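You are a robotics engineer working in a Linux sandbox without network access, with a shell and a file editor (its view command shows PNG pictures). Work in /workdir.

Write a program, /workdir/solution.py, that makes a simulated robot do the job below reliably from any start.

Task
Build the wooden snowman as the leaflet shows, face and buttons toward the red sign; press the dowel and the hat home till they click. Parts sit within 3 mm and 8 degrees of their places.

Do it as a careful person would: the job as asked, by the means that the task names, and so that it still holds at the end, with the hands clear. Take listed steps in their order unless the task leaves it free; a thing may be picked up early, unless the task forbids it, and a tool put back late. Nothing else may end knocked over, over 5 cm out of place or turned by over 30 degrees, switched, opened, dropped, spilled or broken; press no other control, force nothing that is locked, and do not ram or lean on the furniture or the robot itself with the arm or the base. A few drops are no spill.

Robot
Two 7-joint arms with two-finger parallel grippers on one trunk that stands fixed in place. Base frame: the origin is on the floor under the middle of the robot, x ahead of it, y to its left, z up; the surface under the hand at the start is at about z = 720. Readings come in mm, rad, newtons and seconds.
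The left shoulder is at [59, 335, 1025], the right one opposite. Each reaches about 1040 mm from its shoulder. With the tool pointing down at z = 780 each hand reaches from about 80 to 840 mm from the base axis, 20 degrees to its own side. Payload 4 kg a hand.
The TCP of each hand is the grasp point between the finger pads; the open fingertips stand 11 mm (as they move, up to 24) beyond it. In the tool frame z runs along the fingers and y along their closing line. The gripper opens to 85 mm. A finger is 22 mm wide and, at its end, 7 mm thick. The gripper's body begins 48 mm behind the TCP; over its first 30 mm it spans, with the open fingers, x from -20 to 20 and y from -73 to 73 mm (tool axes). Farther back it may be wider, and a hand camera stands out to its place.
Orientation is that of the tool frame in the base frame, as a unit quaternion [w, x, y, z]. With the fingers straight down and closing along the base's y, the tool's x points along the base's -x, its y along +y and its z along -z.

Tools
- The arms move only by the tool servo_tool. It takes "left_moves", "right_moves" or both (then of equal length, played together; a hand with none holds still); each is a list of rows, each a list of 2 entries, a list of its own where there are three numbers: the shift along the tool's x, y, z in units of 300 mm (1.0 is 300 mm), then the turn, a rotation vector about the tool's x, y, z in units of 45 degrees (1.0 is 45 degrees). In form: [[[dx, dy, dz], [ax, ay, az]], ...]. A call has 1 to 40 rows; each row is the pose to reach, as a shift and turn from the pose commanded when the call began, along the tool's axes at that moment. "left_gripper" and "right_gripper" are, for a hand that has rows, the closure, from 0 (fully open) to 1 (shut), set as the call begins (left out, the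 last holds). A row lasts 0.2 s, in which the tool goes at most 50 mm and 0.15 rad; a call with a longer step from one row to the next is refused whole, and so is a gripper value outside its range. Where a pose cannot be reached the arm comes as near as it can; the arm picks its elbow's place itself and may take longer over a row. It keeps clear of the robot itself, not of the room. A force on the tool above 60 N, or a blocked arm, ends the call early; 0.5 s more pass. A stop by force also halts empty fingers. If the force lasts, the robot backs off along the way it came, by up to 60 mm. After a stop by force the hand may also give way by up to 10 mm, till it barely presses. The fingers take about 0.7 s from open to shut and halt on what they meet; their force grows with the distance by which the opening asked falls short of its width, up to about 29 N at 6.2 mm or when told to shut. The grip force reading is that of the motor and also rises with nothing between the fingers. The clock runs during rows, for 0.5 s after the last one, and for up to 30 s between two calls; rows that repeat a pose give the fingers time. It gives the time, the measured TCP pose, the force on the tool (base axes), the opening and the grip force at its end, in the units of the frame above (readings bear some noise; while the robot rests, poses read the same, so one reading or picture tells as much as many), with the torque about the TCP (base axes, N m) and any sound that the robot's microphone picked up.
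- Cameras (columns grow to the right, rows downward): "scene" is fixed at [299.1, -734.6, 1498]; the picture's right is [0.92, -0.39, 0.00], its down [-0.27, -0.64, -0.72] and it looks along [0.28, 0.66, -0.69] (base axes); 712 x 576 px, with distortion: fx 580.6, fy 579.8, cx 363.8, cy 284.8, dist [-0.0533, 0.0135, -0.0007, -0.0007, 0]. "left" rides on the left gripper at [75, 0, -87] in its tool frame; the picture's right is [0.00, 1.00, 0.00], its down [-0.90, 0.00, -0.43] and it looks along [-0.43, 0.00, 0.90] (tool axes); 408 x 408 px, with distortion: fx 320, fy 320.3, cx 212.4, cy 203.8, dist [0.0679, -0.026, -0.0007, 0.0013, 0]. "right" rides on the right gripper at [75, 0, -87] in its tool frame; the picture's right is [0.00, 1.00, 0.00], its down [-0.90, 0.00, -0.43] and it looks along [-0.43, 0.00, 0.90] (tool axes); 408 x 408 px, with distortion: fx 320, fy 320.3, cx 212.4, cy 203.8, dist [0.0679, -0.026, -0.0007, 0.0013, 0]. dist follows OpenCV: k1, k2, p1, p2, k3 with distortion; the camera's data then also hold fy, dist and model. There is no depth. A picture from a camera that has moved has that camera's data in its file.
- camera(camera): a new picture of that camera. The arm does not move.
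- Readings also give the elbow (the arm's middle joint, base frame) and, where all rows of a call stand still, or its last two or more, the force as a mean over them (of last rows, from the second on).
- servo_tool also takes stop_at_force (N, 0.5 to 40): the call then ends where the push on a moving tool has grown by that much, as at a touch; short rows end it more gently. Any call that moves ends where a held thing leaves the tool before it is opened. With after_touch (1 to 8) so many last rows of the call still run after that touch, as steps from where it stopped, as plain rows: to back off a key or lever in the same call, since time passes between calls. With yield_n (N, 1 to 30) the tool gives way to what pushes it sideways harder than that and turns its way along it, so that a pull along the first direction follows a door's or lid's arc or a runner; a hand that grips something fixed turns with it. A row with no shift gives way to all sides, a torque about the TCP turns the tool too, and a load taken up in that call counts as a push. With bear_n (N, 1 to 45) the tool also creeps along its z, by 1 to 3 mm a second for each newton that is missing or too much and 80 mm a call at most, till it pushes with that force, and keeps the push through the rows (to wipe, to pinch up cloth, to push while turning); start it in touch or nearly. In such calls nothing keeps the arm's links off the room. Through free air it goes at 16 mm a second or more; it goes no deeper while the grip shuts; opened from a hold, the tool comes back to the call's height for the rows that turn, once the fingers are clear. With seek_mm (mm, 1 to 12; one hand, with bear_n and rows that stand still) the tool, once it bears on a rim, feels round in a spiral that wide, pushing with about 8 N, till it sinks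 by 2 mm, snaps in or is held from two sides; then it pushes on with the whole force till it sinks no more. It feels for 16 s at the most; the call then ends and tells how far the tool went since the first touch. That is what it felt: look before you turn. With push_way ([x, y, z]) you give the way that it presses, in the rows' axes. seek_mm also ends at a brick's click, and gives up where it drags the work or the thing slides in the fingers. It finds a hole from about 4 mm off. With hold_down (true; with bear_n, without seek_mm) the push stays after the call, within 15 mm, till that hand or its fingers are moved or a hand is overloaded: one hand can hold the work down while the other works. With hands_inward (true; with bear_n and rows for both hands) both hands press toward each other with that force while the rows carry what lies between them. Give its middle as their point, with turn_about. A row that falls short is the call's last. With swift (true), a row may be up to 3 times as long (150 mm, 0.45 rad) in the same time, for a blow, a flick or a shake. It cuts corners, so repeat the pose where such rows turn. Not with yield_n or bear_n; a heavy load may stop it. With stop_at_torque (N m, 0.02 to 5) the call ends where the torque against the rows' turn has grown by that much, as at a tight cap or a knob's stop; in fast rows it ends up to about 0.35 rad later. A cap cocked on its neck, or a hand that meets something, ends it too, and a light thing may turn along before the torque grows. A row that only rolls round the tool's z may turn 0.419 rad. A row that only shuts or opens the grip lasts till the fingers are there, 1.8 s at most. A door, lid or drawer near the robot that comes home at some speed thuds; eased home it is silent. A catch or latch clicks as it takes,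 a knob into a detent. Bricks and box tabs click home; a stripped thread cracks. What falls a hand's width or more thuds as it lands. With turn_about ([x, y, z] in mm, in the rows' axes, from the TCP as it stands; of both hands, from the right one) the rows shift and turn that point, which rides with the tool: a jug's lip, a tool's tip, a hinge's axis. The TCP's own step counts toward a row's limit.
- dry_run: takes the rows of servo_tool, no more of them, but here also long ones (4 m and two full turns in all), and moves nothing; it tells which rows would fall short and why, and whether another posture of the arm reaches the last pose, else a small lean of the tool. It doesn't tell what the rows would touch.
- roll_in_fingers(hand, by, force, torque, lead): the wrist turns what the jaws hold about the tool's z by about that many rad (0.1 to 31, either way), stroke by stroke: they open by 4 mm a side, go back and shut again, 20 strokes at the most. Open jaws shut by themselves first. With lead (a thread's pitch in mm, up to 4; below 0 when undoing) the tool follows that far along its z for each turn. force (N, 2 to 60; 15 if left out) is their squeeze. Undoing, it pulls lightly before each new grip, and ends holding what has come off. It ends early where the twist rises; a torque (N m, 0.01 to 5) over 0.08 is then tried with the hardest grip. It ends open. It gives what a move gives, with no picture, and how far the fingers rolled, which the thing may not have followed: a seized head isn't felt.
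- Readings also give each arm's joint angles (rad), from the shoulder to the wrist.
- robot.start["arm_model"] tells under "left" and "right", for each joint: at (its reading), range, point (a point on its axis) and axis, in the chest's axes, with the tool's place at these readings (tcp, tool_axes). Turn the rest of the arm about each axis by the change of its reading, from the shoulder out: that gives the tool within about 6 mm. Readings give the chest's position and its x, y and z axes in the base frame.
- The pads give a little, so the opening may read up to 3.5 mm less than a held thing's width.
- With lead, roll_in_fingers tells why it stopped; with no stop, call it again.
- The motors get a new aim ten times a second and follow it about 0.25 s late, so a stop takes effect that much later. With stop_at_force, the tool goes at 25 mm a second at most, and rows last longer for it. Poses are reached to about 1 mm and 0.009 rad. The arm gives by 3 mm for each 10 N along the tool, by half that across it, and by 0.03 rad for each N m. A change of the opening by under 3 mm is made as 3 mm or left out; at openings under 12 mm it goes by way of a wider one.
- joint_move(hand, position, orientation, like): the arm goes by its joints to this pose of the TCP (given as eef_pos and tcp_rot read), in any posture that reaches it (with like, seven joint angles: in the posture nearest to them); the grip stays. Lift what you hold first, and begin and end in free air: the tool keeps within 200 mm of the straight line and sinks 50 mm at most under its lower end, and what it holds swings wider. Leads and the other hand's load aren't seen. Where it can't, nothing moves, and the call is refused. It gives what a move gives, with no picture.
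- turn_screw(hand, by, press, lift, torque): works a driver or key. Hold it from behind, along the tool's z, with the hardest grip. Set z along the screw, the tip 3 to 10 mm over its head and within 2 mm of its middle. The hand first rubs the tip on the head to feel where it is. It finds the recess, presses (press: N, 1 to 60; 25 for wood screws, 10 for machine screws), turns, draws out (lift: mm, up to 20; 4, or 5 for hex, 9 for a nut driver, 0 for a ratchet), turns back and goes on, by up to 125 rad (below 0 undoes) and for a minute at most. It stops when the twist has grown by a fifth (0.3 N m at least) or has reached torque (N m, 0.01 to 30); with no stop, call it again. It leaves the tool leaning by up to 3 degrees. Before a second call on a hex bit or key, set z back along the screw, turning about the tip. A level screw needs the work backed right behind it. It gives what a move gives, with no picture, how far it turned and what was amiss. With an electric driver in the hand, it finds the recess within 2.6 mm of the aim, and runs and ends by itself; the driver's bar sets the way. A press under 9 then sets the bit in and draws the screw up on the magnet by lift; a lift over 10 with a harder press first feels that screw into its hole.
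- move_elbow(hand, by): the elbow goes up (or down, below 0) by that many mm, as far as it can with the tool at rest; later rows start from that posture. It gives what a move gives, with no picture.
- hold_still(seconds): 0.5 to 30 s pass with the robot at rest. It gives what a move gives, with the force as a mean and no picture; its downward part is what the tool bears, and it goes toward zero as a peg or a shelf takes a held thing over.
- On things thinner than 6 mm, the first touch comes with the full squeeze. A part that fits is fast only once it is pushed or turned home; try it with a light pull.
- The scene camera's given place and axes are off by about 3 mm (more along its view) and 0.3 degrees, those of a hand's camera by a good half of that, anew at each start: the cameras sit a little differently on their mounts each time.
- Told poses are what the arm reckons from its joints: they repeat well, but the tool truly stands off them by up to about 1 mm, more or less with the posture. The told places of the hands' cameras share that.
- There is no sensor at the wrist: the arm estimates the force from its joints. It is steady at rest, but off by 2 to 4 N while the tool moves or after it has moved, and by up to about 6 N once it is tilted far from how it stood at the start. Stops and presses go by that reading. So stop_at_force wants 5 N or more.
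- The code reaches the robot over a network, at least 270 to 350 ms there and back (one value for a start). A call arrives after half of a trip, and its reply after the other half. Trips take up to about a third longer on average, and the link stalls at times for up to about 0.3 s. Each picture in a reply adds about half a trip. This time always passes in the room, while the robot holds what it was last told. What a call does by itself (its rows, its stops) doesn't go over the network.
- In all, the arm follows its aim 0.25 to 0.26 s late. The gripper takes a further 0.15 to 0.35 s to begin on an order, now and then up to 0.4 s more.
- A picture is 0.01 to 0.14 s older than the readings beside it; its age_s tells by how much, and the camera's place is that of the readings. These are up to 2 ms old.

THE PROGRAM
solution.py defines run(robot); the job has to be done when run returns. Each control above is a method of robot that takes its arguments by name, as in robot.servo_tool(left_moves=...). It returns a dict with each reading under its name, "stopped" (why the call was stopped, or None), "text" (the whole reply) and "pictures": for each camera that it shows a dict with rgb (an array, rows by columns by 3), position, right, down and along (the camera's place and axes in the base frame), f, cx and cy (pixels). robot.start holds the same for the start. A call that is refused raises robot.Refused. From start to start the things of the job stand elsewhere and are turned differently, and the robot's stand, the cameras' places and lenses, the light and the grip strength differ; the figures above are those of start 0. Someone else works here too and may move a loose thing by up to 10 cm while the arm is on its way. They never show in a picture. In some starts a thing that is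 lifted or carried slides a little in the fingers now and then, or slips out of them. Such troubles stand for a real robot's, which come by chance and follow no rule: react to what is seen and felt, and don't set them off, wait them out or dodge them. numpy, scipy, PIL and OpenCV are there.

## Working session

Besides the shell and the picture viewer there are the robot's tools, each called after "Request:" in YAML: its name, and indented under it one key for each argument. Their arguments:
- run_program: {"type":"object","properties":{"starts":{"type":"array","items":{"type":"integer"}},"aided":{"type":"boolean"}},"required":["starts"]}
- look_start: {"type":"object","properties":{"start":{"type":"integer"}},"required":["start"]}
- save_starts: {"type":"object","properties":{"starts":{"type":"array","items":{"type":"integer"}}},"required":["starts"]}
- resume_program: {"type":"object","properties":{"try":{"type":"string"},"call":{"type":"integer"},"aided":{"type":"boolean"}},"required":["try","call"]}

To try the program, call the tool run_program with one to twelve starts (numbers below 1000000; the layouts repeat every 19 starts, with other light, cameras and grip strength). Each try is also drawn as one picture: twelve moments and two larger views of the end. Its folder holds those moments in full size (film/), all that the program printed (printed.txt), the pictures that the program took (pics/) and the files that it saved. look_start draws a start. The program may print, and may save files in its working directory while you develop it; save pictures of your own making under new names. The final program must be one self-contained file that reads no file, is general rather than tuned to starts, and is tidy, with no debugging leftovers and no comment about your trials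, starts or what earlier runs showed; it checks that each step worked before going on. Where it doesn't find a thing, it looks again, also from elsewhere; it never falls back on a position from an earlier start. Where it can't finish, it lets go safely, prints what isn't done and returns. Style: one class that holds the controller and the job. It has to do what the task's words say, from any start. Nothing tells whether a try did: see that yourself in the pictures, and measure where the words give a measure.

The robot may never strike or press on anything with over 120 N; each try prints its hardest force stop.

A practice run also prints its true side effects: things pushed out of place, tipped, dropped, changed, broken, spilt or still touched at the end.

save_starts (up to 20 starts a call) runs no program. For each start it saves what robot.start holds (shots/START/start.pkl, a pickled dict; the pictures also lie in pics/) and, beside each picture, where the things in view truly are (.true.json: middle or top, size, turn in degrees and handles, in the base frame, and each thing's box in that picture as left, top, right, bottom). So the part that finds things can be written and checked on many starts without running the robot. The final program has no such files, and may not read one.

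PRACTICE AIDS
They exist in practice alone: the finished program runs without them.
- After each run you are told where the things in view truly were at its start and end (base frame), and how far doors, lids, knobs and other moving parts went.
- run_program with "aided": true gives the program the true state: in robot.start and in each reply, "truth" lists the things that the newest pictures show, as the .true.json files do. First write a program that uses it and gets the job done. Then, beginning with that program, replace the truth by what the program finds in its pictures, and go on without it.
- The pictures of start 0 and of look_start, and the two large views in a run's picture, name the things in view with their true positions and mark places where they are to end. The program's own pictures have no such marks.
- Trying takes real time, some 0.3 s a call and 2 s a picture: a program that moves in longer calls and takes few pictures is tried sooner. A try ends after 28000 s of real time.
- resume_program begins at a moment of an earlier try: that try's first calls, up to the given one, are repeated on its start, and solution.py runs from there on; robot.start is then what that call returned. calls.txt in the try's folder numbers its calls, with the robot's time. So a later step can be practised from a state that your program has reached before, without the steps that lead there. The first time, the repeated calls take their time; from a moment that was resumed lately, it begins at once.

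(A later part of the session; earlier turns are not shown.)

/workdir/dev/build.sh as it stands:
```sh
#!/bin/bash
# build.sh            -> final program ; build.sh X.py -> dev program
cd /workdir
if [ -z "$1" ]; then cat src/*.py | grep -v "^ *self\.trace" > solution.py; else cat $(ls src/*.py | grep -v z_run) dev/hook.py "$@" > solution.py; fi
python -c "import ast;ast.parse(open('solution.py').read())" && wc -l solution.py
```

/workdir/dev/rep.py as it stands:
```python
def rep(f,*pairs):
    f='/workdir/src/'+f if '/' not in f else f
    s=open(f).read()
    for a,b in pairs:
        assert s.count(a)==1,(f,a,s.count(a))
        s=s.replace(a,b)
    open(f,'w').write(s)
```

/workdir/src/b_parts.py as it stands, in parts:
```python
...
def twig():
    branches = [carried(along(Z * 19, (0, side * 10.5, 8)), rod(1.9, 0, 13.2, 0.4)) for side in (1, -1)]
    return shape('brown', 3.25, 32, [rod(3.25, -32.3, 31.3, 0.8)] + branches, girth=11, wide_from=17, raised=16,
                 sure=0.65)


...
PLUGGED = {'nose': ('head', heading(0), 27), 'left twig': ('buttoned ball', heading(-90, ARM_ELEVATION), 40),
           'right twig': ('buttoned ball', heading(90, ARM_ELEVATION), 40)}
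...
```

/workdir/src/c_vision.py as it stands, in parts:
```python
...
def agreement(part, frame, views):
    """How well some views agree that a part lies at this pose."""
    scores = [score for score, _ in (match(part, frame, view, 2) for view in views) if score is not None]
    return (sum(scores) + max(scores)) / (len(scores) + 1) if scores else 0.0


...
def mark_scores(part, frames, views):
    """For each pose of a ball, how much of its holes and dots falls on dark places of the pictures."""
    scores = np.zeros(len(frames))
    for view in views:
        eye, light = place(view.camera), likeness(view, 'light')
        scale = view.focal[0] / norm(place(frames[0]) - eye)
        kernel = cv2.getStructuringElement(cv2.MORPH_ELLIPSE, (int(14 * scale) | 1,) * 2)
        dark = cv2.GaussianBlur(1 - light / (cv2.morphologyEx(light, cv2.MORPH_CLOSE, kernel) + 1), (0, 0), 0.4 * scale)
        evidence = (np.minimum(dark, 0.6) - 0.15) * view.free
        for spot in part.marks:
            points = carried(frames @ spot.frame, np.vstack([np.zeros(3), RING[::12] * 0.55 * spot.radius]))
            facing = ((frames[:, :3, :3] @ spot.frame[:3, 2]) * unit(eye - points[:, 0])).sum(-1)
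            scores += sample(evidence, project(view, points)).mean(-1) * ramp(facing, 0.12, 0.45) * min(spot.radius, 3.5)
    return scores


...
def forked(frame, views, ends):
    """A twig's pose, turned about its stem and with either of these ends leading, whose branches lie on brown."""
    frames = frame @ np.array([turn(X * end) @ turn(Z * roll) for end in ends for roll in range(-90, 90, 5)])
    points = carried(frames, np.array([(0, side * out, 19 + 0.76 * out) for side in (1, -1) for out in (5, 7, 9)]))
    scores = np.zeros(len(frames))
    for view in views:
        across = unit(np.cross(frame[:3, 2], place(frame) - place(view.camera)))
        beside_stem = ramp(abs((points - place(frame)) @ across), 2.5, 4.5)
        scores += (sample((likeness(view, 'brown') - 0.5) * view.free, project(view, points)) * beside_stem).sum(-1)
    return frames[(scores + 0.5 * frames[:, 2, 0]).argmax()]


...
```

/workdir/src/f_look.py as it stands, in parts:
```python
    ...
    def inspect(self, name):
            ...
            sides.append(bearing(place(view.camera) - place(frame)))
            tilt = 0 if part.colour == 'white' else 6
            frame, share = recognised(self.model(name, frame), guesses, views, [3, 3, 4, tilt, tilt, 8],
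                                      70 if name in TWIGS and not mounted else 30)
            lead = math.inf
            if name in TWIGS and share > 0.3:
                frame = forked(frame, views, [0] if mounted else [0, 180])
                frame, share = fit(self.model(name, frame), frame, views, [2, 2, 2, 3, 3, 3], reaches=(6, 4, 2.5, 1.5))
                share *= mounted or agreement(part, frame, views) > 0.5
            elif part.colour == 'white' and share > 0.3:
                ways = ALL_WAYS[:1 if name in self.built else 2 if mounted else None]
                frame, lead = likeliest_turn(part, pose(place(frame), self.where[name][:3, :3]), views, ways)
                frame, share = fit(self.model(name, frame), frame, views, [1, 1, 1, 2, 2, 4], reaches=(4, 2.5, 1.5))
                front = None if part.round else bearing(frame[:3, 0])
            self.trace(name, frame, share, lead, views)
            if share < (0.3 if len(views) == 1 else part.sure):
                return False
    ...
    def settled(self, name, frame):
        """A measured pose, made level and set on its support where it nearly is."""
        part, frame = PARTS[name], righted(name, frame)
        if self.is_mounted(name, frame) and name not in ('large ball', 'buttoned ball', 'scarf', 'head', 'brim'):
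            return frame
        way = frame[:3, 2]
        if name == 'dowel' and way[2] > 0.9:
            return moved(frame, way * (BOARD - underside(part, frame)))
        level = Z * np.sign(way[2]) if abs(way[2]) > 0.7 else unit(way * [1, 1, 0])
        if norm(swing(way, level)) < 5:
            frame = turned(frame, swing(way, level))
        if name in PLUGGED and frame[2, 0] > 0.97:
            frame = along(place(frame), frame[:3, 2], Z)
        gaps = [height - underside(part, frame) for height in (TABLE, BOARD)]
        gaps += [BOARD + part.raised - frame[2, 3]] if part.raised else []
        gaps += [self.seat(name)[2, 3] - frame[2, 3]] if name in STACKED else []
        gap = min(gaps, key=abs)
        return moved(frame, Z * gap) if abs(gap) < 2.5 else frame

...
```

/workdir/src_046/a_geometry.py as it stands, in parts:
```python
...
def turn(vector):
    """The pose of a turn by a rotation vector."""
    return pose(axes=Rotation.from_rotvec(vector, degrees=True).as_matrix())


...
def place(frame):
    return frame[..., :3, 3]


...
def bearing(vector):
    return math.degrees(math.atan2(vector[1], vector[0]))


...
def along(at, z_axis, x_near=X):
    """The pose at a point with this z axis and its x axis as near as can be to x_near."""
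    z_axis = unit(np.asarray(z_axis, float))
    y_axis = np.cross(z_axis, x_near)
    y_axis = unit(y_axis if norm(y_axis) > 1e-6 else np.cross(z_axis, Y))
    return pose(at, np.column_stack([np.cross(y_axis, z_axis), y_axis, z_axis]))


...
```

```bash
cd /workdir && cat > /tmp/p.py <<'EOF'
exec(open('/workdir/dev/rep.py').read())
rep('c_vision.py',
('''    frames = frame @ np.array([turn(X * end) @ turn(Z * roll) for end in ends for roll in range(-90, 90, 5)])
''','''    ways = list(itertools.product(ends, range(-90, 90, 5)))
    frames = along(place(frame), frame[:3, 2], Z) @ np.array([turn(X * end) @ turn(Z * roll) for end, roll in ways])
'''),
('''    scores = np.zeros(len(frames))
    for view in views:
        across''','''    scores = np.array([1.5 * (roll == 0) for _, roll in ways])
    for view in views:
        across'''),
('''    return frames[(scores + 0.5 * frames[:, 2, 0]).argmax()]''','''    return frames[scores.argmax()]'''))
rep('f_look.py',
('''        if name in PLUGGED and frame[2, 0] > 0.97:''','''        if name in PLUGGED and abs(bearing(frame[2])) < 15:'''),
('''                share *= mounted or agreement(part, frame, views) > 0.5''','''                share *= mounted or share > 0.7 and agreement(part, frame, views) > 0.5'''))
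EOF
python /tmp/p.py && dev/build.sh dev/x2.py && (OMP_NUM_THREADS=1 python dev/t_insp.py twig 46 42:27 42:37 42:38 > v/insp.txt 2>&1; cat v/insp.txt)
```

```text
2029 solution.py
046_start39 413 left twig  True s 0.84 old 0.85 ag 0.88 err 1.0 old 1.3 yaw -0 tilt 0/0 1.5s
046_start39 467 left twig M True s 0.93 old 0.93 ag 0.70 err 1.2 old 1.2 yaw 0 tilt 25/24 0.1s
046_start39 471 right twig  True s 0.88 old 0.88 ag 0.91 err 1.0 old 1.0 yaw -0 tilt 0/0 1.6s
046_start39 522 right twig M True s 0.89 old 0.89 ag 0.75 err 1.6 old 1.6 yaw -1 tilt 24/24 0.2s
046_start39 535 right twig M True s 0.92 old 0.93 ag 0.84 err 1.2 old 1.2 yaw 0 tilt 25/25 0.2s
046_start39 562 left twig M True s 0.91 old 0.92 ag 0.70 err 0.7 old 0.6 yaw 1 tilt 25/25 0.2s
046_start39 567 right twig M True s 0.79 old 0.79 ag 0.74 err 0.6 old 0.5 yaw -3 tilt 24/25 0.2s
046_start40 437 left twig  True s 0.81 old 0.81 ag 0.87 err 1.2 old 1.4 yaw -0 tilt 0/0 1.7s
046_start40 491 left twig M True s 0.90 old 0.91 ag 0.69 err 1.7 old 1.7 yaw -2 tilt 24/24 0.2s
046_start40 495 right twig  True s 0.80 old 0.80 ag 0.92 err 1.0 old 1.3 yaw 0 tilt 0/0 1.7s
046_start40 547 right twig M True s 0.85 old 0.85 ag 0.74 err 0.4 old 0.3 yaw 0 tilt 24/25 0.1s
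046_start40 560 right twig M True s 0.95 old 0.96 ag 0.81 err 1.5 old 1.6 yaw 0 tilt 25/25 0.2s
046_start40 591 left twig M True s 0.88 old 0.88 ag 0.70 err 0.9 old 0.9 yaw 0 tilt 25/25 0.2s
046_start40 596 right twig M True s 0.88 old 0.89 ag 0.73 err 0.8 old 0.8 yaw 1 tilt 24/25 0.2s
046_start41 476 left twig  True s 0.84 old 0.85 ag 0.91 err 0.3 old 0.7 yaw -0 tilt 0/0 1.8s
046_start41 532 left twig M True s 0.97 old 0.97 ag 0.73 err 1.5 old 1.5 yaw 1 tilt 25/24 0.2s
046_start41 536 right twig  True s 0.84 old 0.84 ag 0.89 err 0.9 old 0.9 yaw -0 tilt 0/0 1.6s
046_start41 590 right twig M True s 0.85 old 0.85 ag 0.73 err 0.9 old 0.9 yaw -1 tilt 24/24 0.2s
046_start41 603 right twig M True s 0.90 old 0.90 ag 0.81 err 1.5 old 1.5 yaw -1 tilt 25/25 0.2s
046_start41 632 left twig M True s 0.97 old 0.97 ag 0.74 err 2.3 old 2.2 yaw 2 tilt 25/25 0.1s
046_start41 637 right twig M True s 0.86 old 0.88 ag 0.71 err 0.5 old 0.5 yaw 0 tilt 23/25 0.1s
046_start42 461 left twig  True s 0.90 old 0.92 ag 0.92 err 0.9 old 0.9 yaw -0 tilt 0/0 1.7s
046_start42 515 left twig M True s 0.94 old 0.95 ag 0.72 err 2.0 old 2.0 yaw -1 tilt 24/24 0.1s
046_start42 519 right twig  True s 0.88 old 0.89 ag 0.92 err 2.2 old 2.2 yaw 0 tilt 0/0 1.7s
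046_start42 576 right twig M True s 0.76 old 0.77 ag 0.66 err 1.8 old 1.8 yaw 3 tilt 21/25 0.2s
046_start42 589 right twig M True s 0.85 old 0.87 ag 0.72 err 2.7 old 3.0 yaw 1 tilt 24/24 0.2s
046_start42 617 left twig M True s 0.97 old 0.97 ag 0.74 err 1.4 old 1.3 yaw 1 tilt 25/24 0.1s
046_start42 622 right twig M True s 0.84 old 0.83 ag 0.75 err 2.2 old 2.2 yaw -2 tilt 25/24 0.2s
046_start43 476 left twig  False s 0.00 old 0.83 ag 0.91 err 2.1 old 1.9 yaw -0 tilt 1/0 0.6s
046_start43 532 left twig M True s 0.84 old 0.85 ag 0.62 err 0.9 old 0.9 yaw -1 tilt 24/24 0.2s
046_start43 536 right twig  True s 0.86 old 0.86 ag 0.90 err 0.4 old 0.8 yaw -0 tilt 0/0 1.7s
046_start43 591 right twig M True s 0.82 old 0.83 ag 0.75 err 1.8 old 1.8 yaw 2 tilt 24/24 0.1s
046_start43 604 right twig M True s 0.88 old 0.89 ag 0.80 err 0.8 old 0.8 yaw 1 tilt 23/25 0.1s
046_start43 637 left twig M True s 0.92 old 0.92 ag 0.78 err 1.2 old 1.2 yaw -0 tilt 24/25 0.2s
046_start43 642 right twig M True s 0.81 old 0.81 ag 0.74 err 1.0 old 1.0 yaw 2 tilt 24/25 0.2s
046_start44 462 left twig  True s 0.86 old 0.87 ag 0.90 err 2.0 old 2.2 yaw -0 tilt 0/0 1.6s
046_start44 513 left twig M True s 0.88 old 0.89 ag 0.75 err 1.3 old 1.4 yaw 0 tilt 23/25 0.2s
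046_start44 518 right twig  True s 0.80 old 0.78 ag 0.88 err 0.4 old 0.9 yaw 0 tilt 0/0 1.7s
046_start44 577 right twig M True s 0.72 old 0.73 ag 0.59 err 1.2 old 1.2 yaw 2 tilt 24/24 0.3s
046_start44 591 right twig M True s 0.76 old 0.76 ag 0.56 err 0.9 old 0.9 yaw 1 tilt 24/25 0.1s
046_start44 645 left twig M True s 0.92 old 0.93 ag 0.74 err 2.3 old 2.3 yaw -3 tilt 23/25 0.1s
046_start44 651 right twig M True s 0.73 old 0.75 ag 0.54 err 2.2 old 1.6 yaw 2 tilt 24/25 0.3s
046_start44 681 left twig M True s 0.88 old 0.85 ag 0.82 err 1.1 old 1.1 yaw 0 tilt 24/25 0.1s
046_start44 687 right twig M True s 0.90 old 0.90 ag 0.70 err 0.6 old 0.6 yaw 0 tilt 24/25 0.1s
046_start45 548 left twig  True s 0.85 old 0.84 ag 0.91 err 0.6 old 1.2 yaw -0 tilt 0/0 1.6s
046_start45 610 left twig M True s 0.94 old 0.94 ag 0.77 err 0.3 old 0.3 yaw 0 tilt 24/24 0.1s
046_start45 614 right twig  True s 0.81 old 0.82 ag 0.90 err 1.4 old 1.5 yaw -0 tilt 0/0 1.6s
046_start45 697 right twig  True s 0.81 old 0.82 ag 0.91 err 1.7 old 1.7 yaw -0 tilt 0/0 1.5s
046_start45 731 right twig  True s 0.88 old 0.87 ag 0.92 err 1.8 old 1.8 yaw -0 tilt 0/0 1.6s
046_start45 787 right twig M True s 0.85 old 0.86 ag 0.74 err 1.8 old 1.9 yaw 1 tilt 24/25 0.1s
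046_start45 801 right twig M True s 0.81 old 0.81 ag 0.71 err 2.4 old 2.4 yaw 5 tilt 23/24 0.2s
046_start45 852 left twig M True s 0.92 old 0.92 ag 0.76 err 1.3 old 1.3 yaw 0 tilt 24/25 0.1s
046_start45 856 right twig M True s 0.98 old 0.98 ag 0.83 err 0.9 old 0.9 yaw -2 tilt 23/24 0.1s
046_start45 914 left twig M True s 0.96 old 0.96 ag 0.79 err 0.7 old 0.6 yaw 1 tilt 25/25 0.1s
046_start45 919 right twig M True s 0.93 old 0.94 ag 0.79 err 1.7 old 1.6 yaw -1 tilt 25/24 0.1s
046_start45 953 left twig M True s 0.97 old 0.96 ag 0.77 err 1.6 old 1.5 yaw -3 tilt 24/25 0.1s
046_start45 957 right twig M True s 0.94 old 0.93 ag 0.77 err 1.7 old 1.7 yaw 0 tilt 24/24 0.1s
046_start46 455 left twig  False s 0.00 old 0.62 ag 0.38 err 180.3 old 193.6 yaw -88 tilt 6/60 0.5s
046_start46 461 left twig M False s 0.44 old 0.44 ag 0.09 err 342.2 old 342.1 yaw -4 tilt 24/60 0.3s
046_start46 473 left twig  True s 0.88 old 0.83 ag 0.91 err 0.6 old 0.4 yaw 0 tilt 52/60 1.6s
046_start46 525 left twig M True s 0.77 old 0.83 ag 0.76 err 1.8 old 2.3 yaw 6 tilt 62/63 0.1s
046_start46 529 right twig  True s 0.87 old 0.87 ag 0.90 err 1.0 old 1.3 yaw 0 tilt 0/0 1.6s
046_start46 583 right twig M True s 0.91 old 0.91 ag 0.67 err 1.3 old 1.1 yaw 2 tilt 23/25 0.1s
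046_start46 597 right twig M True s 0.91 old 0.92 ag 0.70 err 1.1 old 1.0 yaw 3 tilt 23/25 0.1s
046_start46 646 left twig M True s 0.87 old 0.80 ag 0.80 err 1.0 old 0.9 yaw 0 tilt 71/63 0.2s
046_start46 651 right twig M True s 0.88 old 0.89 ag 0.70 err 1.9 old 1.6 yaw 3 tilt 24/24 0.1s
046_start46 683 left twig M True s 0.87 old 0.79 ag 0.80 err 0.9 old 1.0 yaw -0 tilt 69/63 0.1s
046_start46 688 right twig M True s 0.89 old 0.88 ag 0.71 err 0.6 old 0.7 yaw -1 tilt 24/24 0.1s
046_start47 486 left twig  True s 0.76 old 0.76 ag 0.88 err 0.8 old 1.6 yaw 0 tilt 0/0 1.5s
046_start47 541 left twig M True s 0.86 old 0.86 ag 0.57 err 2.3 old 2.2 yaw -4 tilt 23/24 0.2s
046_start47 545 right twig  True s 0.78 old 0.80 ag 0.91 err 1.1 old 1.0 yaw -0 tilt 0/0 1.7s
046_start47 602 right twig M False s 0.44 old 0.42 ag 0.13 err 81.7 old 81.5 yaw -168 tilt 20/25 0.3s
046_start47 611 right twig M False s 0.50 old 0.49 ag 0.45 err 52.7 old 52.8 yaw -172 tilt 17/25 0.3s
046_start47 626 right twig  False s 0.00 old 0.39 ag 0.51 err 100.0 old 69.9 yaw 50 tilt 38/25 0.5s
046_start47 632 right twig  False s 0.00 old 0.39 ag 0.50 err 99.4 old 251.3 yaw 71 tilt 38/25 0.5s
046_start47 639 right twig M False s 0.35 old 0.37 ag 0.31 err 59.3 old 76.7 yaw -177 tilt 26/25 0.3s
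046_start47 651 right twig  True s 0.83 old 0.57 ag 0.65 err 1.1 old 7.8 yaw -0 tilt 28/37 1.5s
046_start47 657 right twig  True s 0.87 old 0.47 ag 0.68 err 1.4 old 15.1 yaw 0 tilt 32/37 1.5s
046_start47 665 right twig M False s 0.30 old 0.36 ag 0.01 err 77.9 old 77.0 yaw -168 tilt 26/25 0.3s
046_start47 677 right twig  False s 0.00 old 0.57 ag 0.69 err 9.2 old 8.1 yaw 15 tilt 54/37 0.5s
046_start47 683 right twig  True s 0.85 old 0.62 ag 0.60 err 0.6 old 6.6 yaw 0 tilt 27/37 1.6s
046_start47 690 right twig M False s 0.25 old 0.35 ag -0.03 err 78.9 old 79.1 yaw 177 tilt 85/25 0.2s
046_start47 702 right twig  True s 0.80 old 0.58 ag 0.65 err 1.6 old 7.7 yaw -1 tilt 29/37 1.5s
046_start47 708 right twig  True s 0.85 old 0.62 ag 0.60 err 1.2 old 5.6 yaw 0 tilt 27/37 1.5s
046_start47 715 right twig M False s 0.32 old 0.35 ag -0.04 err 74.4 old 73.4 yaw 173 tilt 85/25 0.2s
046_start47 727 right twig  False s 0.00 old 0.35 ag 0.51 err 95.4 old 126.0 yaw -24 tilt 37/25 0.5s
046_start47 734 right twig  False s 0.00 old 0.40 ag 0.56 err 92.3 old 101.8 yaw -30 tilt 40/25 0.5s
046_start47 740 right twig M False s 0.29 old 0.29 ag 0.02 err 80.4 old 80.4 yaw 175 tilt 28/25 0.2s
046_start47 752 right twig  True s 0.80 old 0.55 ag 0.65 err 1.3 old 7.9 yaw -0 tilt 28/37 1.5s
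046_start48 440 left twig  True s 0.88 old 0.87 ag 0.90 err 0.8 old 1.6 yaw -0 tilt 0/0 1.5s
046_start48 493 left twig M True s 0.94 old 0.94 ag 0.73 err 1.3 old 1.2 yaw -1 tilt 24/25 0.1s
046_start48 497 right twig  True s 0.83 old 0.82 ag 0.90 err 0.5 old 0.7 yaw 0 tilt 0/0 1.5s
046_start48 553 right twig M True s 0.95 old 0.96 ag 0.72 err 1.6 old 1.5 yaw 2 tilt 24/24 0.1s
046_start48 566 right twig M True s 0.94 old 0.94 ag 0.70 err 1.4 old 1.4 yaw 2 tilt 24/25 0.1s
046_start48 632 left twig M True s 0.96 old 0.96 ag 0.71 err 0.9 old 0.9 yaw 0 tilt 25/24 0.1s
046_start48 638 right twig M True s 0.87 old 0.88 ag 0.72 err 1.7 old 1.5 yaw 0 tilt 25/25 0.1s
046_start48 668 left twig M True s 0.94 old 0.95 ag 0.71 err 0.9 old 0.9 yaw 0 tilt 25/24 0.1s
046_start48 674 right twig M True s 0.94 old 0.95 ag 0.70 err 1.7 old 1.7 yaw 3 tilt 23/25 0.1s
046_start50 431 left twig  True s 0.86 old 0.86 ag 0.89 err 0.7 old 0.7 yaw -0 tilt 0/0 1.5s
046_start50 485 left twig M True s 0.84 old 0.85 ag 0.66 err 1.9 old 1.9 yaw -2 tilt 24/24 0.1s
046_start50 489 right twig  True s 0.80 old 0.80 ag 0.91 err 0.9 old 1.1 yaw 0 tilt 0/0 1.4s
046_start50 543 right twig M True s 0.92 old 0.88 ag 0.75 err 0.8 old 0.8 yaw 1 tilt 25/25 0.1s
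046_start50 558 right twig M True s 0.88 old 0.86 ag 0.76 err 0.3 old 0.3 yaw 1 tilt 24/24 0.1s
046_start50 608 left twig M True s 0.93 old 0.93 ag 0.79 err 0.9 old 0.9 yaw -0 tilt 24/25 0.1s
046_start50 612 right twig M True s 0.96 old 0.96 ag 0.79 err 0.5 old 0.6 yaw -1 tilt 24/24 0.1s
046_start50 644 left twig M True s 0.94 old 0.94 ag 0.80 err 1.1 old 1.1 yaw -0 tilt 24/25 0.1s
046_start50 648 right twig M True s 0.96 old 0.96 ag 0.79 err 0.5 old 0.5 yaw -1 tilt 24/24 0.1s
042_start27 434 left twig  True s 0.82 old 0.71 ag 0.87 err 2.1 old 1.8 yaw 7 tilt 84/68 1.3s
042_start27 443 left twig  True s 0.83 old 0.64 ag 0.86 err 2.0 old 3.6 yaw 1 tilt 83/68 1.3s
042_start27 450 left twig M False s 0.38 old 0.33 ag 0.06 err 349.0 old 350.8 yaw -12 tilt 34/68 0.2s
042_start27 463 left twig  True s 0.87 old 0.77 ag 0.92 err 0.9 old 0.7 yaw -180 tilt 82/68 1.4s
042_start27 479 left twig  True s 0.90 old 0.75 ag 0.93 err 0.4 old 0.3 yaw 1 tilt 64/68 1.4s
042_start27 509 left twig  True s 0.73 old 0.75 ag 0.89 err 1.0 old 0.7 yaw 0 tilt 0/9 1.4s
042_start27 536 left twig  True s 0.87 old 0.88 ag 0.89 err 0.3 old 0.5 yaw 0 tilt 0/0 1.4s
042_start27 562 left twig  True s 0.86 old 0.85 ag 0.89 err 0.4 old 0.4 yaw 0 tilt 0/0 1.4s
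042_start27 588 left twig  True s 0.88 old 0.87 ag 0.88 err 0.8 old 0.8 yaw 0 tilt 0/0 1.5s
042_start37 530 left twig  True s 0.91 old 0.91 ag 0.88 err 0.5 old 0.6 yaw -1 tilt 0/0 1.4s
042_start37 565 left twig  True s 0.85 old 0.87 ag 0.76 err 1.1 old 0.8 yaw 0 tilt 30/31 1.4s
042_start37 571 left twig  True s 0.83 old 0.85 ag 0.75 err 0.8 old 0.3 yaw 0 tilt 30/31 1.4s
042_start37 579 left twig  True s 0.85 old 0.88 ag 0.81 err 0.9 old 1.2 yaw -0 tilt 31/31 1.5s
042_start37 585 left twig  True s 0.83 old 0.62 ag 0.72 err 1.2 old 5.1 yaw 0 tilt 30/31 1.4s
042_start37 592 left twig M False s 0.50 old 0.51 ag 0.11 err 90.2 old 88.7 yaw 6 tilt 24/31 0.2s
042_start37 605 left twig  False s 0.00 old 0.48 ag 0.56 err 165.0 old 163.3 yaw 161 tilt 37/31 0.5s
042_start37 612 left twig  False s 0.00 old 0.55 ag 0.57 err 167.0 old 165.2 yaw -175 tilt 30/31 0.5s
042_start37 619 left twig M False s 0.48 old 0.55 ag 0.10 err 88.2 old 88.0 yaw -5 tilt 23/31 0.2s
042_start37 632 left twig  True s 0.84 old 0.45 ag 0.77 err 1.0 old 29.6 yaw 0 tilt 30/31 1.4s
042_start37 638 left twig  True s 0.85 old 0.40 ag 0.78 err 1.0 old 59.0 yaw -0 tilt 31/31 1.4s
042_start37 644 left twig M False s 0.50 old 0.49 ag 0.12 err 88.6 old 88.4 yaw 3 tilt 26/31 0.3s
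042_start37 657 left twig  True s 0.82 old 0.55 ag 0.76 err 0.8 old 8.5 yaw 0 tilt 31/31 1.5s
042_start38 407 left twig  True s 0.84 old 0.86 ag 0.91 err 0.4 old 0.6 yaw 0 tilt 0/0 1.5s
042_start38 441 left twig  True s 0.76 old 0.76 ag 0.90 err 1.0 old 1.4 yaw -0 tilt 0/0 1.5s
042_start38 469 left twig  True s 0.76 old 0.76 ag 0.90 err 0.8 old 0.8 yaw 0 tilt 0/0 1.5s
042_start38 497 left twig  True s 0.78 old 0.78 ag 0.90 err 0.3 old 0.2 yaw 0 tilt 0/0 1.6s
042_start38 524 left twig  True s 0.76 old 0.77 ag 0.91 err 0.7 old 0.7 yaw 0 tilt 0/0 1.5s
042_start38 552 left twig  True s 0.80 old 0.80 ag 0.91 err 0.8 old 1.7 yaw -0 tilt 0/0 1.5s
042_start38 580 left twig  True s 0.82 old 0.83 ag 0.91 err 0.9 old 1.1 yaw -0 tilt 0/0 1.5s
```

```bash
cd /workdir && cat > /tmp/p.py <<'EOF'
exec(open('/workdir/dev/rep.py').read())
rep('f_look.py',
('''share *= mounted or share > 0.7 and agreement(part, frame, views) > 0.5''','''share *= mounted or agreement(part, frame, views) > 0.5'''))
rep('b_parts.py',('sure=0.65','sure=0.68'))
EOF
python /tmp/p.py && dev/build.sh dev/x2.py && (OMP_NUM_THREADS=1 python dev/t_insp.py twig 46:43 46:46 42:37 | grep -v " M True"; OMP_NUM_THREADS=1 python dev/t_insp.py nose 46 | awk '{print}' | cut -c1-120 | grep -v " M True"); nproc; cat dev/sim.py | head -80
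```

```text
2029 solution.py
046_start43 476 left twig  True s 0.83 old 0.83 ag 0.90 err 1.9 old 1.9 yaw 0 tilt 0/0 1.4s
046_start43 536 right twig  True s 0.86 old 0.86 ag 0.90 err 0.4 old 0.8 yaw -0 tilt 0/0 1.4s
046_start46 455 left twig  False s 0.00 old 0.62 ag 0.38 err 180.3 old 193.6 yaw -88 tilt 6/60 0.5s
046_start46 461 left twig M False s 0.44 old 0.44 ag 0.09 err 342.2 old 342.1 yaw -4 tilt 24/60 0.2s
046_start46 473 left twig  True s 0.88 old 0.83 ag 0.91 err 0.6 old 0.4 yaw 0 tilt 52/60 1.5s
046_start46 529 right twig  True s 0.87 old 0.87 ag 0.90 err 1.0 old 1.3 yaw 0 tilt 0/0 1.4s
042_start37 530 left twig  True s 0.91 old 0.91 ag 0.88 err 0.5 old 0.6 yaw -1 tilt 0/0 1.4s
042_start37 565 left twig  True s 0.85 old 0.87 ag 0.76 err 1.1 old 0.8 yaw 0 tilt 30/31 1.4s
042_start37 571 left twig  True s 0.83 old 0.85 ag 0.75 err 0.8 old 0.3 yaw 0 tilt 30/31 1.4s
042_start37 579 left twig  True s 0.85 old 0.88 ag 0.81 err 0.9 old 1.2 yaw -0 tilt 31/31 1.5s
042_start37 585 left twig  True s 0.83 old 0.62 ag 0.72 err 1.2 old 5.1 yaw 0 tilt 30/31 1.4s
042_start37 592 left twig M False s 0.50 old 0.51 ag 0.11 err 90.2 old 88.7 yaw 6 tilt 24/31 0.2s
042_start37 605 left twig  False s 0.49 old 0.48 ag 0.61 err 163.2 old 163.3 yaw 175 tilt 2/31 1.4s
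042_start37 612 left twig  False s 0.58 old 0.55 ag 0.61 err 165.0 old 165.2 yaw 175 tilt 1/31 1.4s
042_start37 619 left twig M False s 0.48 old 0.55 ag 0.10 err 88.2 old 88.0 yaw -5 tilt 23/31 0.3s
042_start37 632 left twig  True s 0.84 old 0.45 ag 0.77 err 1.0 old 29.6 yaw 0 tilt 30/31 1.4s
042_start37 638 left twig  True s 0.85 old 0.40 ag 0.78 err 1.0 old 59.0 yaw -0 tilt 31/31 1.4s
042_start37 644 left twig M False s 0.50 old 0.49 ag 0.12 err 88.6 old 88.4 yaw 3 tilt 26/31 0.2s
042_start37 657 left twig  True s 0.82 old 0.55 ag 0.76 err 0.8 old 8.5 yaw 0 tilt 31/31 1.4s
046_start39 315 nose  True s 0.98 old 0.98 ag 0.85 err 0.8 old 1.0 yaw 0 tilt 0/0 0.9s
046_start39 342 nose  True s 0.98 old 0.98 ag 0.84 err 1.3 old 2.2 yaw 0 tilt 0/0 0.9s
046_start40 334 nose  True s 0.99 old 0.99 ag 0.87 err 1.2 old 1.2 yaw -0 tilt 0/0 1.0s
046_start40 361 nose  True s 0.98 old 0.98 ag 0.86 err 1.5 old 1.9 yaw 0 tilt 0/0 1.0s
046_start41 371 nose  True s 0.92 old 0.94 ag 0.89 err 0.2 old 1.3 yaw -0 tilt 0/0 1.0s
046_start41 398 nose  True s 0.99 old 0.99 ag 0.87 err 1.0 old 1.1 yaw -1 tilt 0/0 1.0s
046_start42 364 nose  True s 1.00 old 1.00 ag 0.85 err 1.5 old 1.7 yaw -0 tilt 0/0 1.1s
046_start42 390 nose  True s 0.99 old 0.99 ag 0.86 err 1.6 old 1.8 yaw 0 tilt 0/0 1.0s
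046_start43 379 nose  True s 0.96 old 0.96 ag 0.93 err 0.5 old 1.0 yaw -1 tilt 0/0 1.0s
046_start43 404 nose  True s 1.00 old 0.99 ag 0.89 err 1.0 old 1.0 yaw -1 tilt 0/0 1.0s
046_start44 344 nose  True s 0.96 old 0.96 ag 0.88 err 1.0 old 1.0 yaw 0 tilt 0/0 0.9s
046_start44 371 nose  True s 0.97 old 0.97 ag 0.90 err 1.3 old 1.2 yaw 0 tilt 0/0 0.9s
046_start45 410 nose  True s 1.00 old 1.00 ag 0.85 err 0.5 old 0.6 yaw 0 tilt 0/0 1.0s
046_start45 438 nose  True s 0.99 old 0.99 ag 0.85 err 1.0 old 1.1 yaw 0 tilt 0/0 1.0s
046_start45 457 nose M False s 0.46 old 0.46 ag 0.00 err 147.3 old 147.3 yaw 19 tilt 1/139 0.2s
046_start45 470 nose  True s 1.00 old 1.00 ag 0.91 err 0.5 old 0.9 yaw 0 tilt 0/139 1.0s
046_start46 342 nose  True s 0.99 old 0.99 ag 0.88 err 0.8 old 0.8 yaw 0 tilt 0/0 1.0s
046_start46 367 nose  True s 0.99 old 1.00 ag 0.92 err 0.8 old 1.3 yaw -0 tilt 0/0 1.0s
046_start47 389 nose  True s 0.96 old 0.96 ag 0.85 err 1.1 old 1.1 yaw -0 tilt 0/0 1.0s
046_start47 414 nose  True s 0.99 old 0.99 ag 0.84 err 1.3 old 1.3 yaw 0 tilt 0/0 1.0s
046_start48 346 nose  True s 0.95 old 0.95 ag 0.88 err 1.0 old 1.2 yaw -0 tilt 0/0 1.0s
046_start48 373 nose  True s 0.98 old 0.98 ag 0.91 err 1.0 old 1.0 yaw 0 tilt 0/0 1.0s
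046_start50 337 nose  True s 0.97 old 0.97 ag 0.89 err 0.7 old 0.8 yaw -0 tilt 0/0 1.0s
046_start50 362 nose  True s 0.99 old 0.99 ag 0.88 err 1.3 old 1.5 yaw 0 tilt 0/0 1.0s
2
# sim.py seeds layouts : kinematic run of the whole job with perfect sight
exec(open('/workdir/dev/lib.py').read())
import traceback, collections
SRC={}
for r in (39,41,42):
    for d in glob.glob(f'/workdir/runs/0{r}_*'): SRC[int(d.split('start')[1])%19]=d
builder('42:26')
def quat(T): return np.roll(Rotation.from_matrix(T[:3,:3]).as_quat(),1)
class Fake:
    class Refused(Exception): pass
    def __init__(s,b,rng): s.b=b; s.rng=rng; s.rows=0; s.swings=0; s.shorts=0; s.low=(99,None); s.minroom=9
    def servo_tool(s,**k):
        b=s.b; out={'stopped':None,'text':''}
        for h in HANDS:
            if h+'_moves' not in k: continue
            arm=b.arms[h]; j=b.joints(h); base=b.tool(h); J=[]
            for sh,tu in k[h+'_moves']:
                goal=base@pose(np.array(sh)*300,turn(np.array(tu)*45)[:3,:3])
                j=j+s.rng.normal(0,0.004,7)
                for _ in range(6):
                    ch,miss=joint_step(arm,j,goal); j=np.clip(j+ch,arm.limits[:,0],arm.limits[:,1])
                    if miss<1e-4: break
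                J.append(j); s.rows+=1
                if miss>1e-2:
                    out['text']='short'; s.shorts+=1; b.say('SHORT',h,j.round(2),stack()); goal=forward(arm,j)[0]; break
            s.minroom=min(s.minroom,joint_room(arm,np.array(J)).min())
            if h+'_gripper' in k: out[h+'_gripper_width']=max(FULL_OPENING*(1-k[h+'_gripper']),b.block[h])
            out.update({h+'_eef_pos':place(goal),h+'_tcp_rot':quat(goal),h+'_joint angles':j})
            if 'go' in stack():
                c=b.clearance(h,np.array(J),out.get(h+'_gripper_width')).min()
                if c<s.low[0]: s.low=(round(c,1),stack())
                if c<3:
                    pts,rad=arm_balls(arm,np.array(J),b.hand_balls(h,out.get(h+'_gripper_width')))
                    things={**{n:(PARTS[n],f) for n,f in b.where.items()},**b.rests}
                    g={n:round(float((distance_from(p,f,pts)-rad).min()),1) for n,(p,f) in things.items()}
                    i=b.clearance(h,np.array(J),out.get(h+'_gripper_width')).argmin()
                    k_=(pts[i,:,2]-rad).argmin(); b.say('lowest ball',k_,len(rad),pts[i,k_].round(),rad[k_],'held',b.held[h] and b.held[h].name,'gaps',(b.gaps(pts[i])-rad).min().round(1),(b.gaps(pts[i])-rad).argmin(),'tool',place(forward(arm,J[i])[0]).round())
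                    b.say('LOW',round(c,1),h,f'row {i}/{len(J)}','noarm',round(b.clearance(h,np.array(J),out.get(h+'_gripper_width'),('other arm',)).min(),1),{n:v for n,v in g.items() if v<3},stack())
        return out
    def joint_move(s,hand,position,orientation,like):
        s.swings+=1
        return {'stopped':None,'text':'',hand+'_eef_pos':np.array(position),hand+'_tcp_rot':np.array(orientation),hand+'_joint angles':np.array(like)}
def stack(): return [f.name for f in traceback.extract_stack() if f.name not in ('<module>','one','servo','servo_tool','stack','build','follow_leaflet','do_step','<genexpr>','move','amend')]
def recognised(part,guesses,*a):
    L=sys._getframe(1).f_locals
    return L['frame'],1.0
def fit(part,frame,*a,**k): return frame,1.0
def likeliest_turn(part,frame,*a): return frame,9
def covered(view,*a): return view
def banded(frame,views): return frame
class Sim(SnowmanBuilder):
    def say(s,*a): s.lines.append(' '.join(map(str,a)))
    def picture(s,hand): s.pics+=1; return Record(hand=hand,tool=s.tool(hand),camera=s.tool(hand)@MOUNT)
    def trace_push(s,*a): pass
    def trace_plan(s,name,p): s.plans.append(name[:4]); s.verbose and print('PLAN',name,p.hand,round(p.cost),place(p.target).round())
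    def stand_in(s,view): return s.where['stand']
    def see_load(s,hand,view): return 1.0
    def see_host(s,*a): return True
    def prepare(s): return True
    def watch(s,hand):
        try: 
            load=s.held[hand]; keep=load.grip,s.where[HOSTS[load.name]]
            super().watch(hand); load.grip,s.where[HOSTS[load.name]]=keep
        except LookupError: s.say('no watch',s.held[hand].name); raise
    def grip(s,name,hand,frame):
        s.block[hand]=PARTS[name].width-1; super().grip(name,hand,frame)
    def let_go(s,hand):
        s.block[hand]=0; name=s.held[hand].name; super().let_go(hand)
        if s.is_mounted(name,s.where[name]):
            off=inverse(s.seat(name))@s.where[name]
            s.where[name]=s.where[name]@pose(-Z*off[2,3]*np.sign(off[2,2]))
            if name in FACING and name not in s.built and s.rng.random()<s.twist: s.where[name]=s.where[name]@turn(Z*s.rng.uniform(-25,25))
            if name in PLUGGED and s.rng.random()<s.twist:
                a=s.rng.uniform(-12,12); c=place(s.where['stand'])
                for n in s.where:
                    if n in (('head','nose') if name=='nose' else ('buttoned ball','scarf','head','nose',*TWIGS)) and s.is_mounted(n,s.where[n]) or n==name: s.turned[n]=turned(s.where[n],Z*a,c)
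                s.where.update(s.turned); s.turned={}
    def pinch(s): super().pinch(); s.snapped.add('nose')
    def press_twigs(s): super().press_twigs(); s.snapped.update(TWIGS)
    def press(s,name): super().press(name); s.snapped.add(name)
```

```bash
cd /workdir && ls v | head -50; ls runs | tail -15; ls runs/046_start46
```

```text
a.png
b.png
insp.txt
leaf0.png
leaf1.png
sc0.png
sc12.png
sc18.png
sc6.png
043_start25
044_start25
045_start25
046_start39
046_start40
046_start41
046_start42
046_start43
046_start44
046_start45
046_start46
046_start47
046_start48
046_start49
046_start50
calls.pkl
calls.txt
film
film.png
log.pkl
pics
printed.txt
solution.py
states.pkl
trace.txt
```

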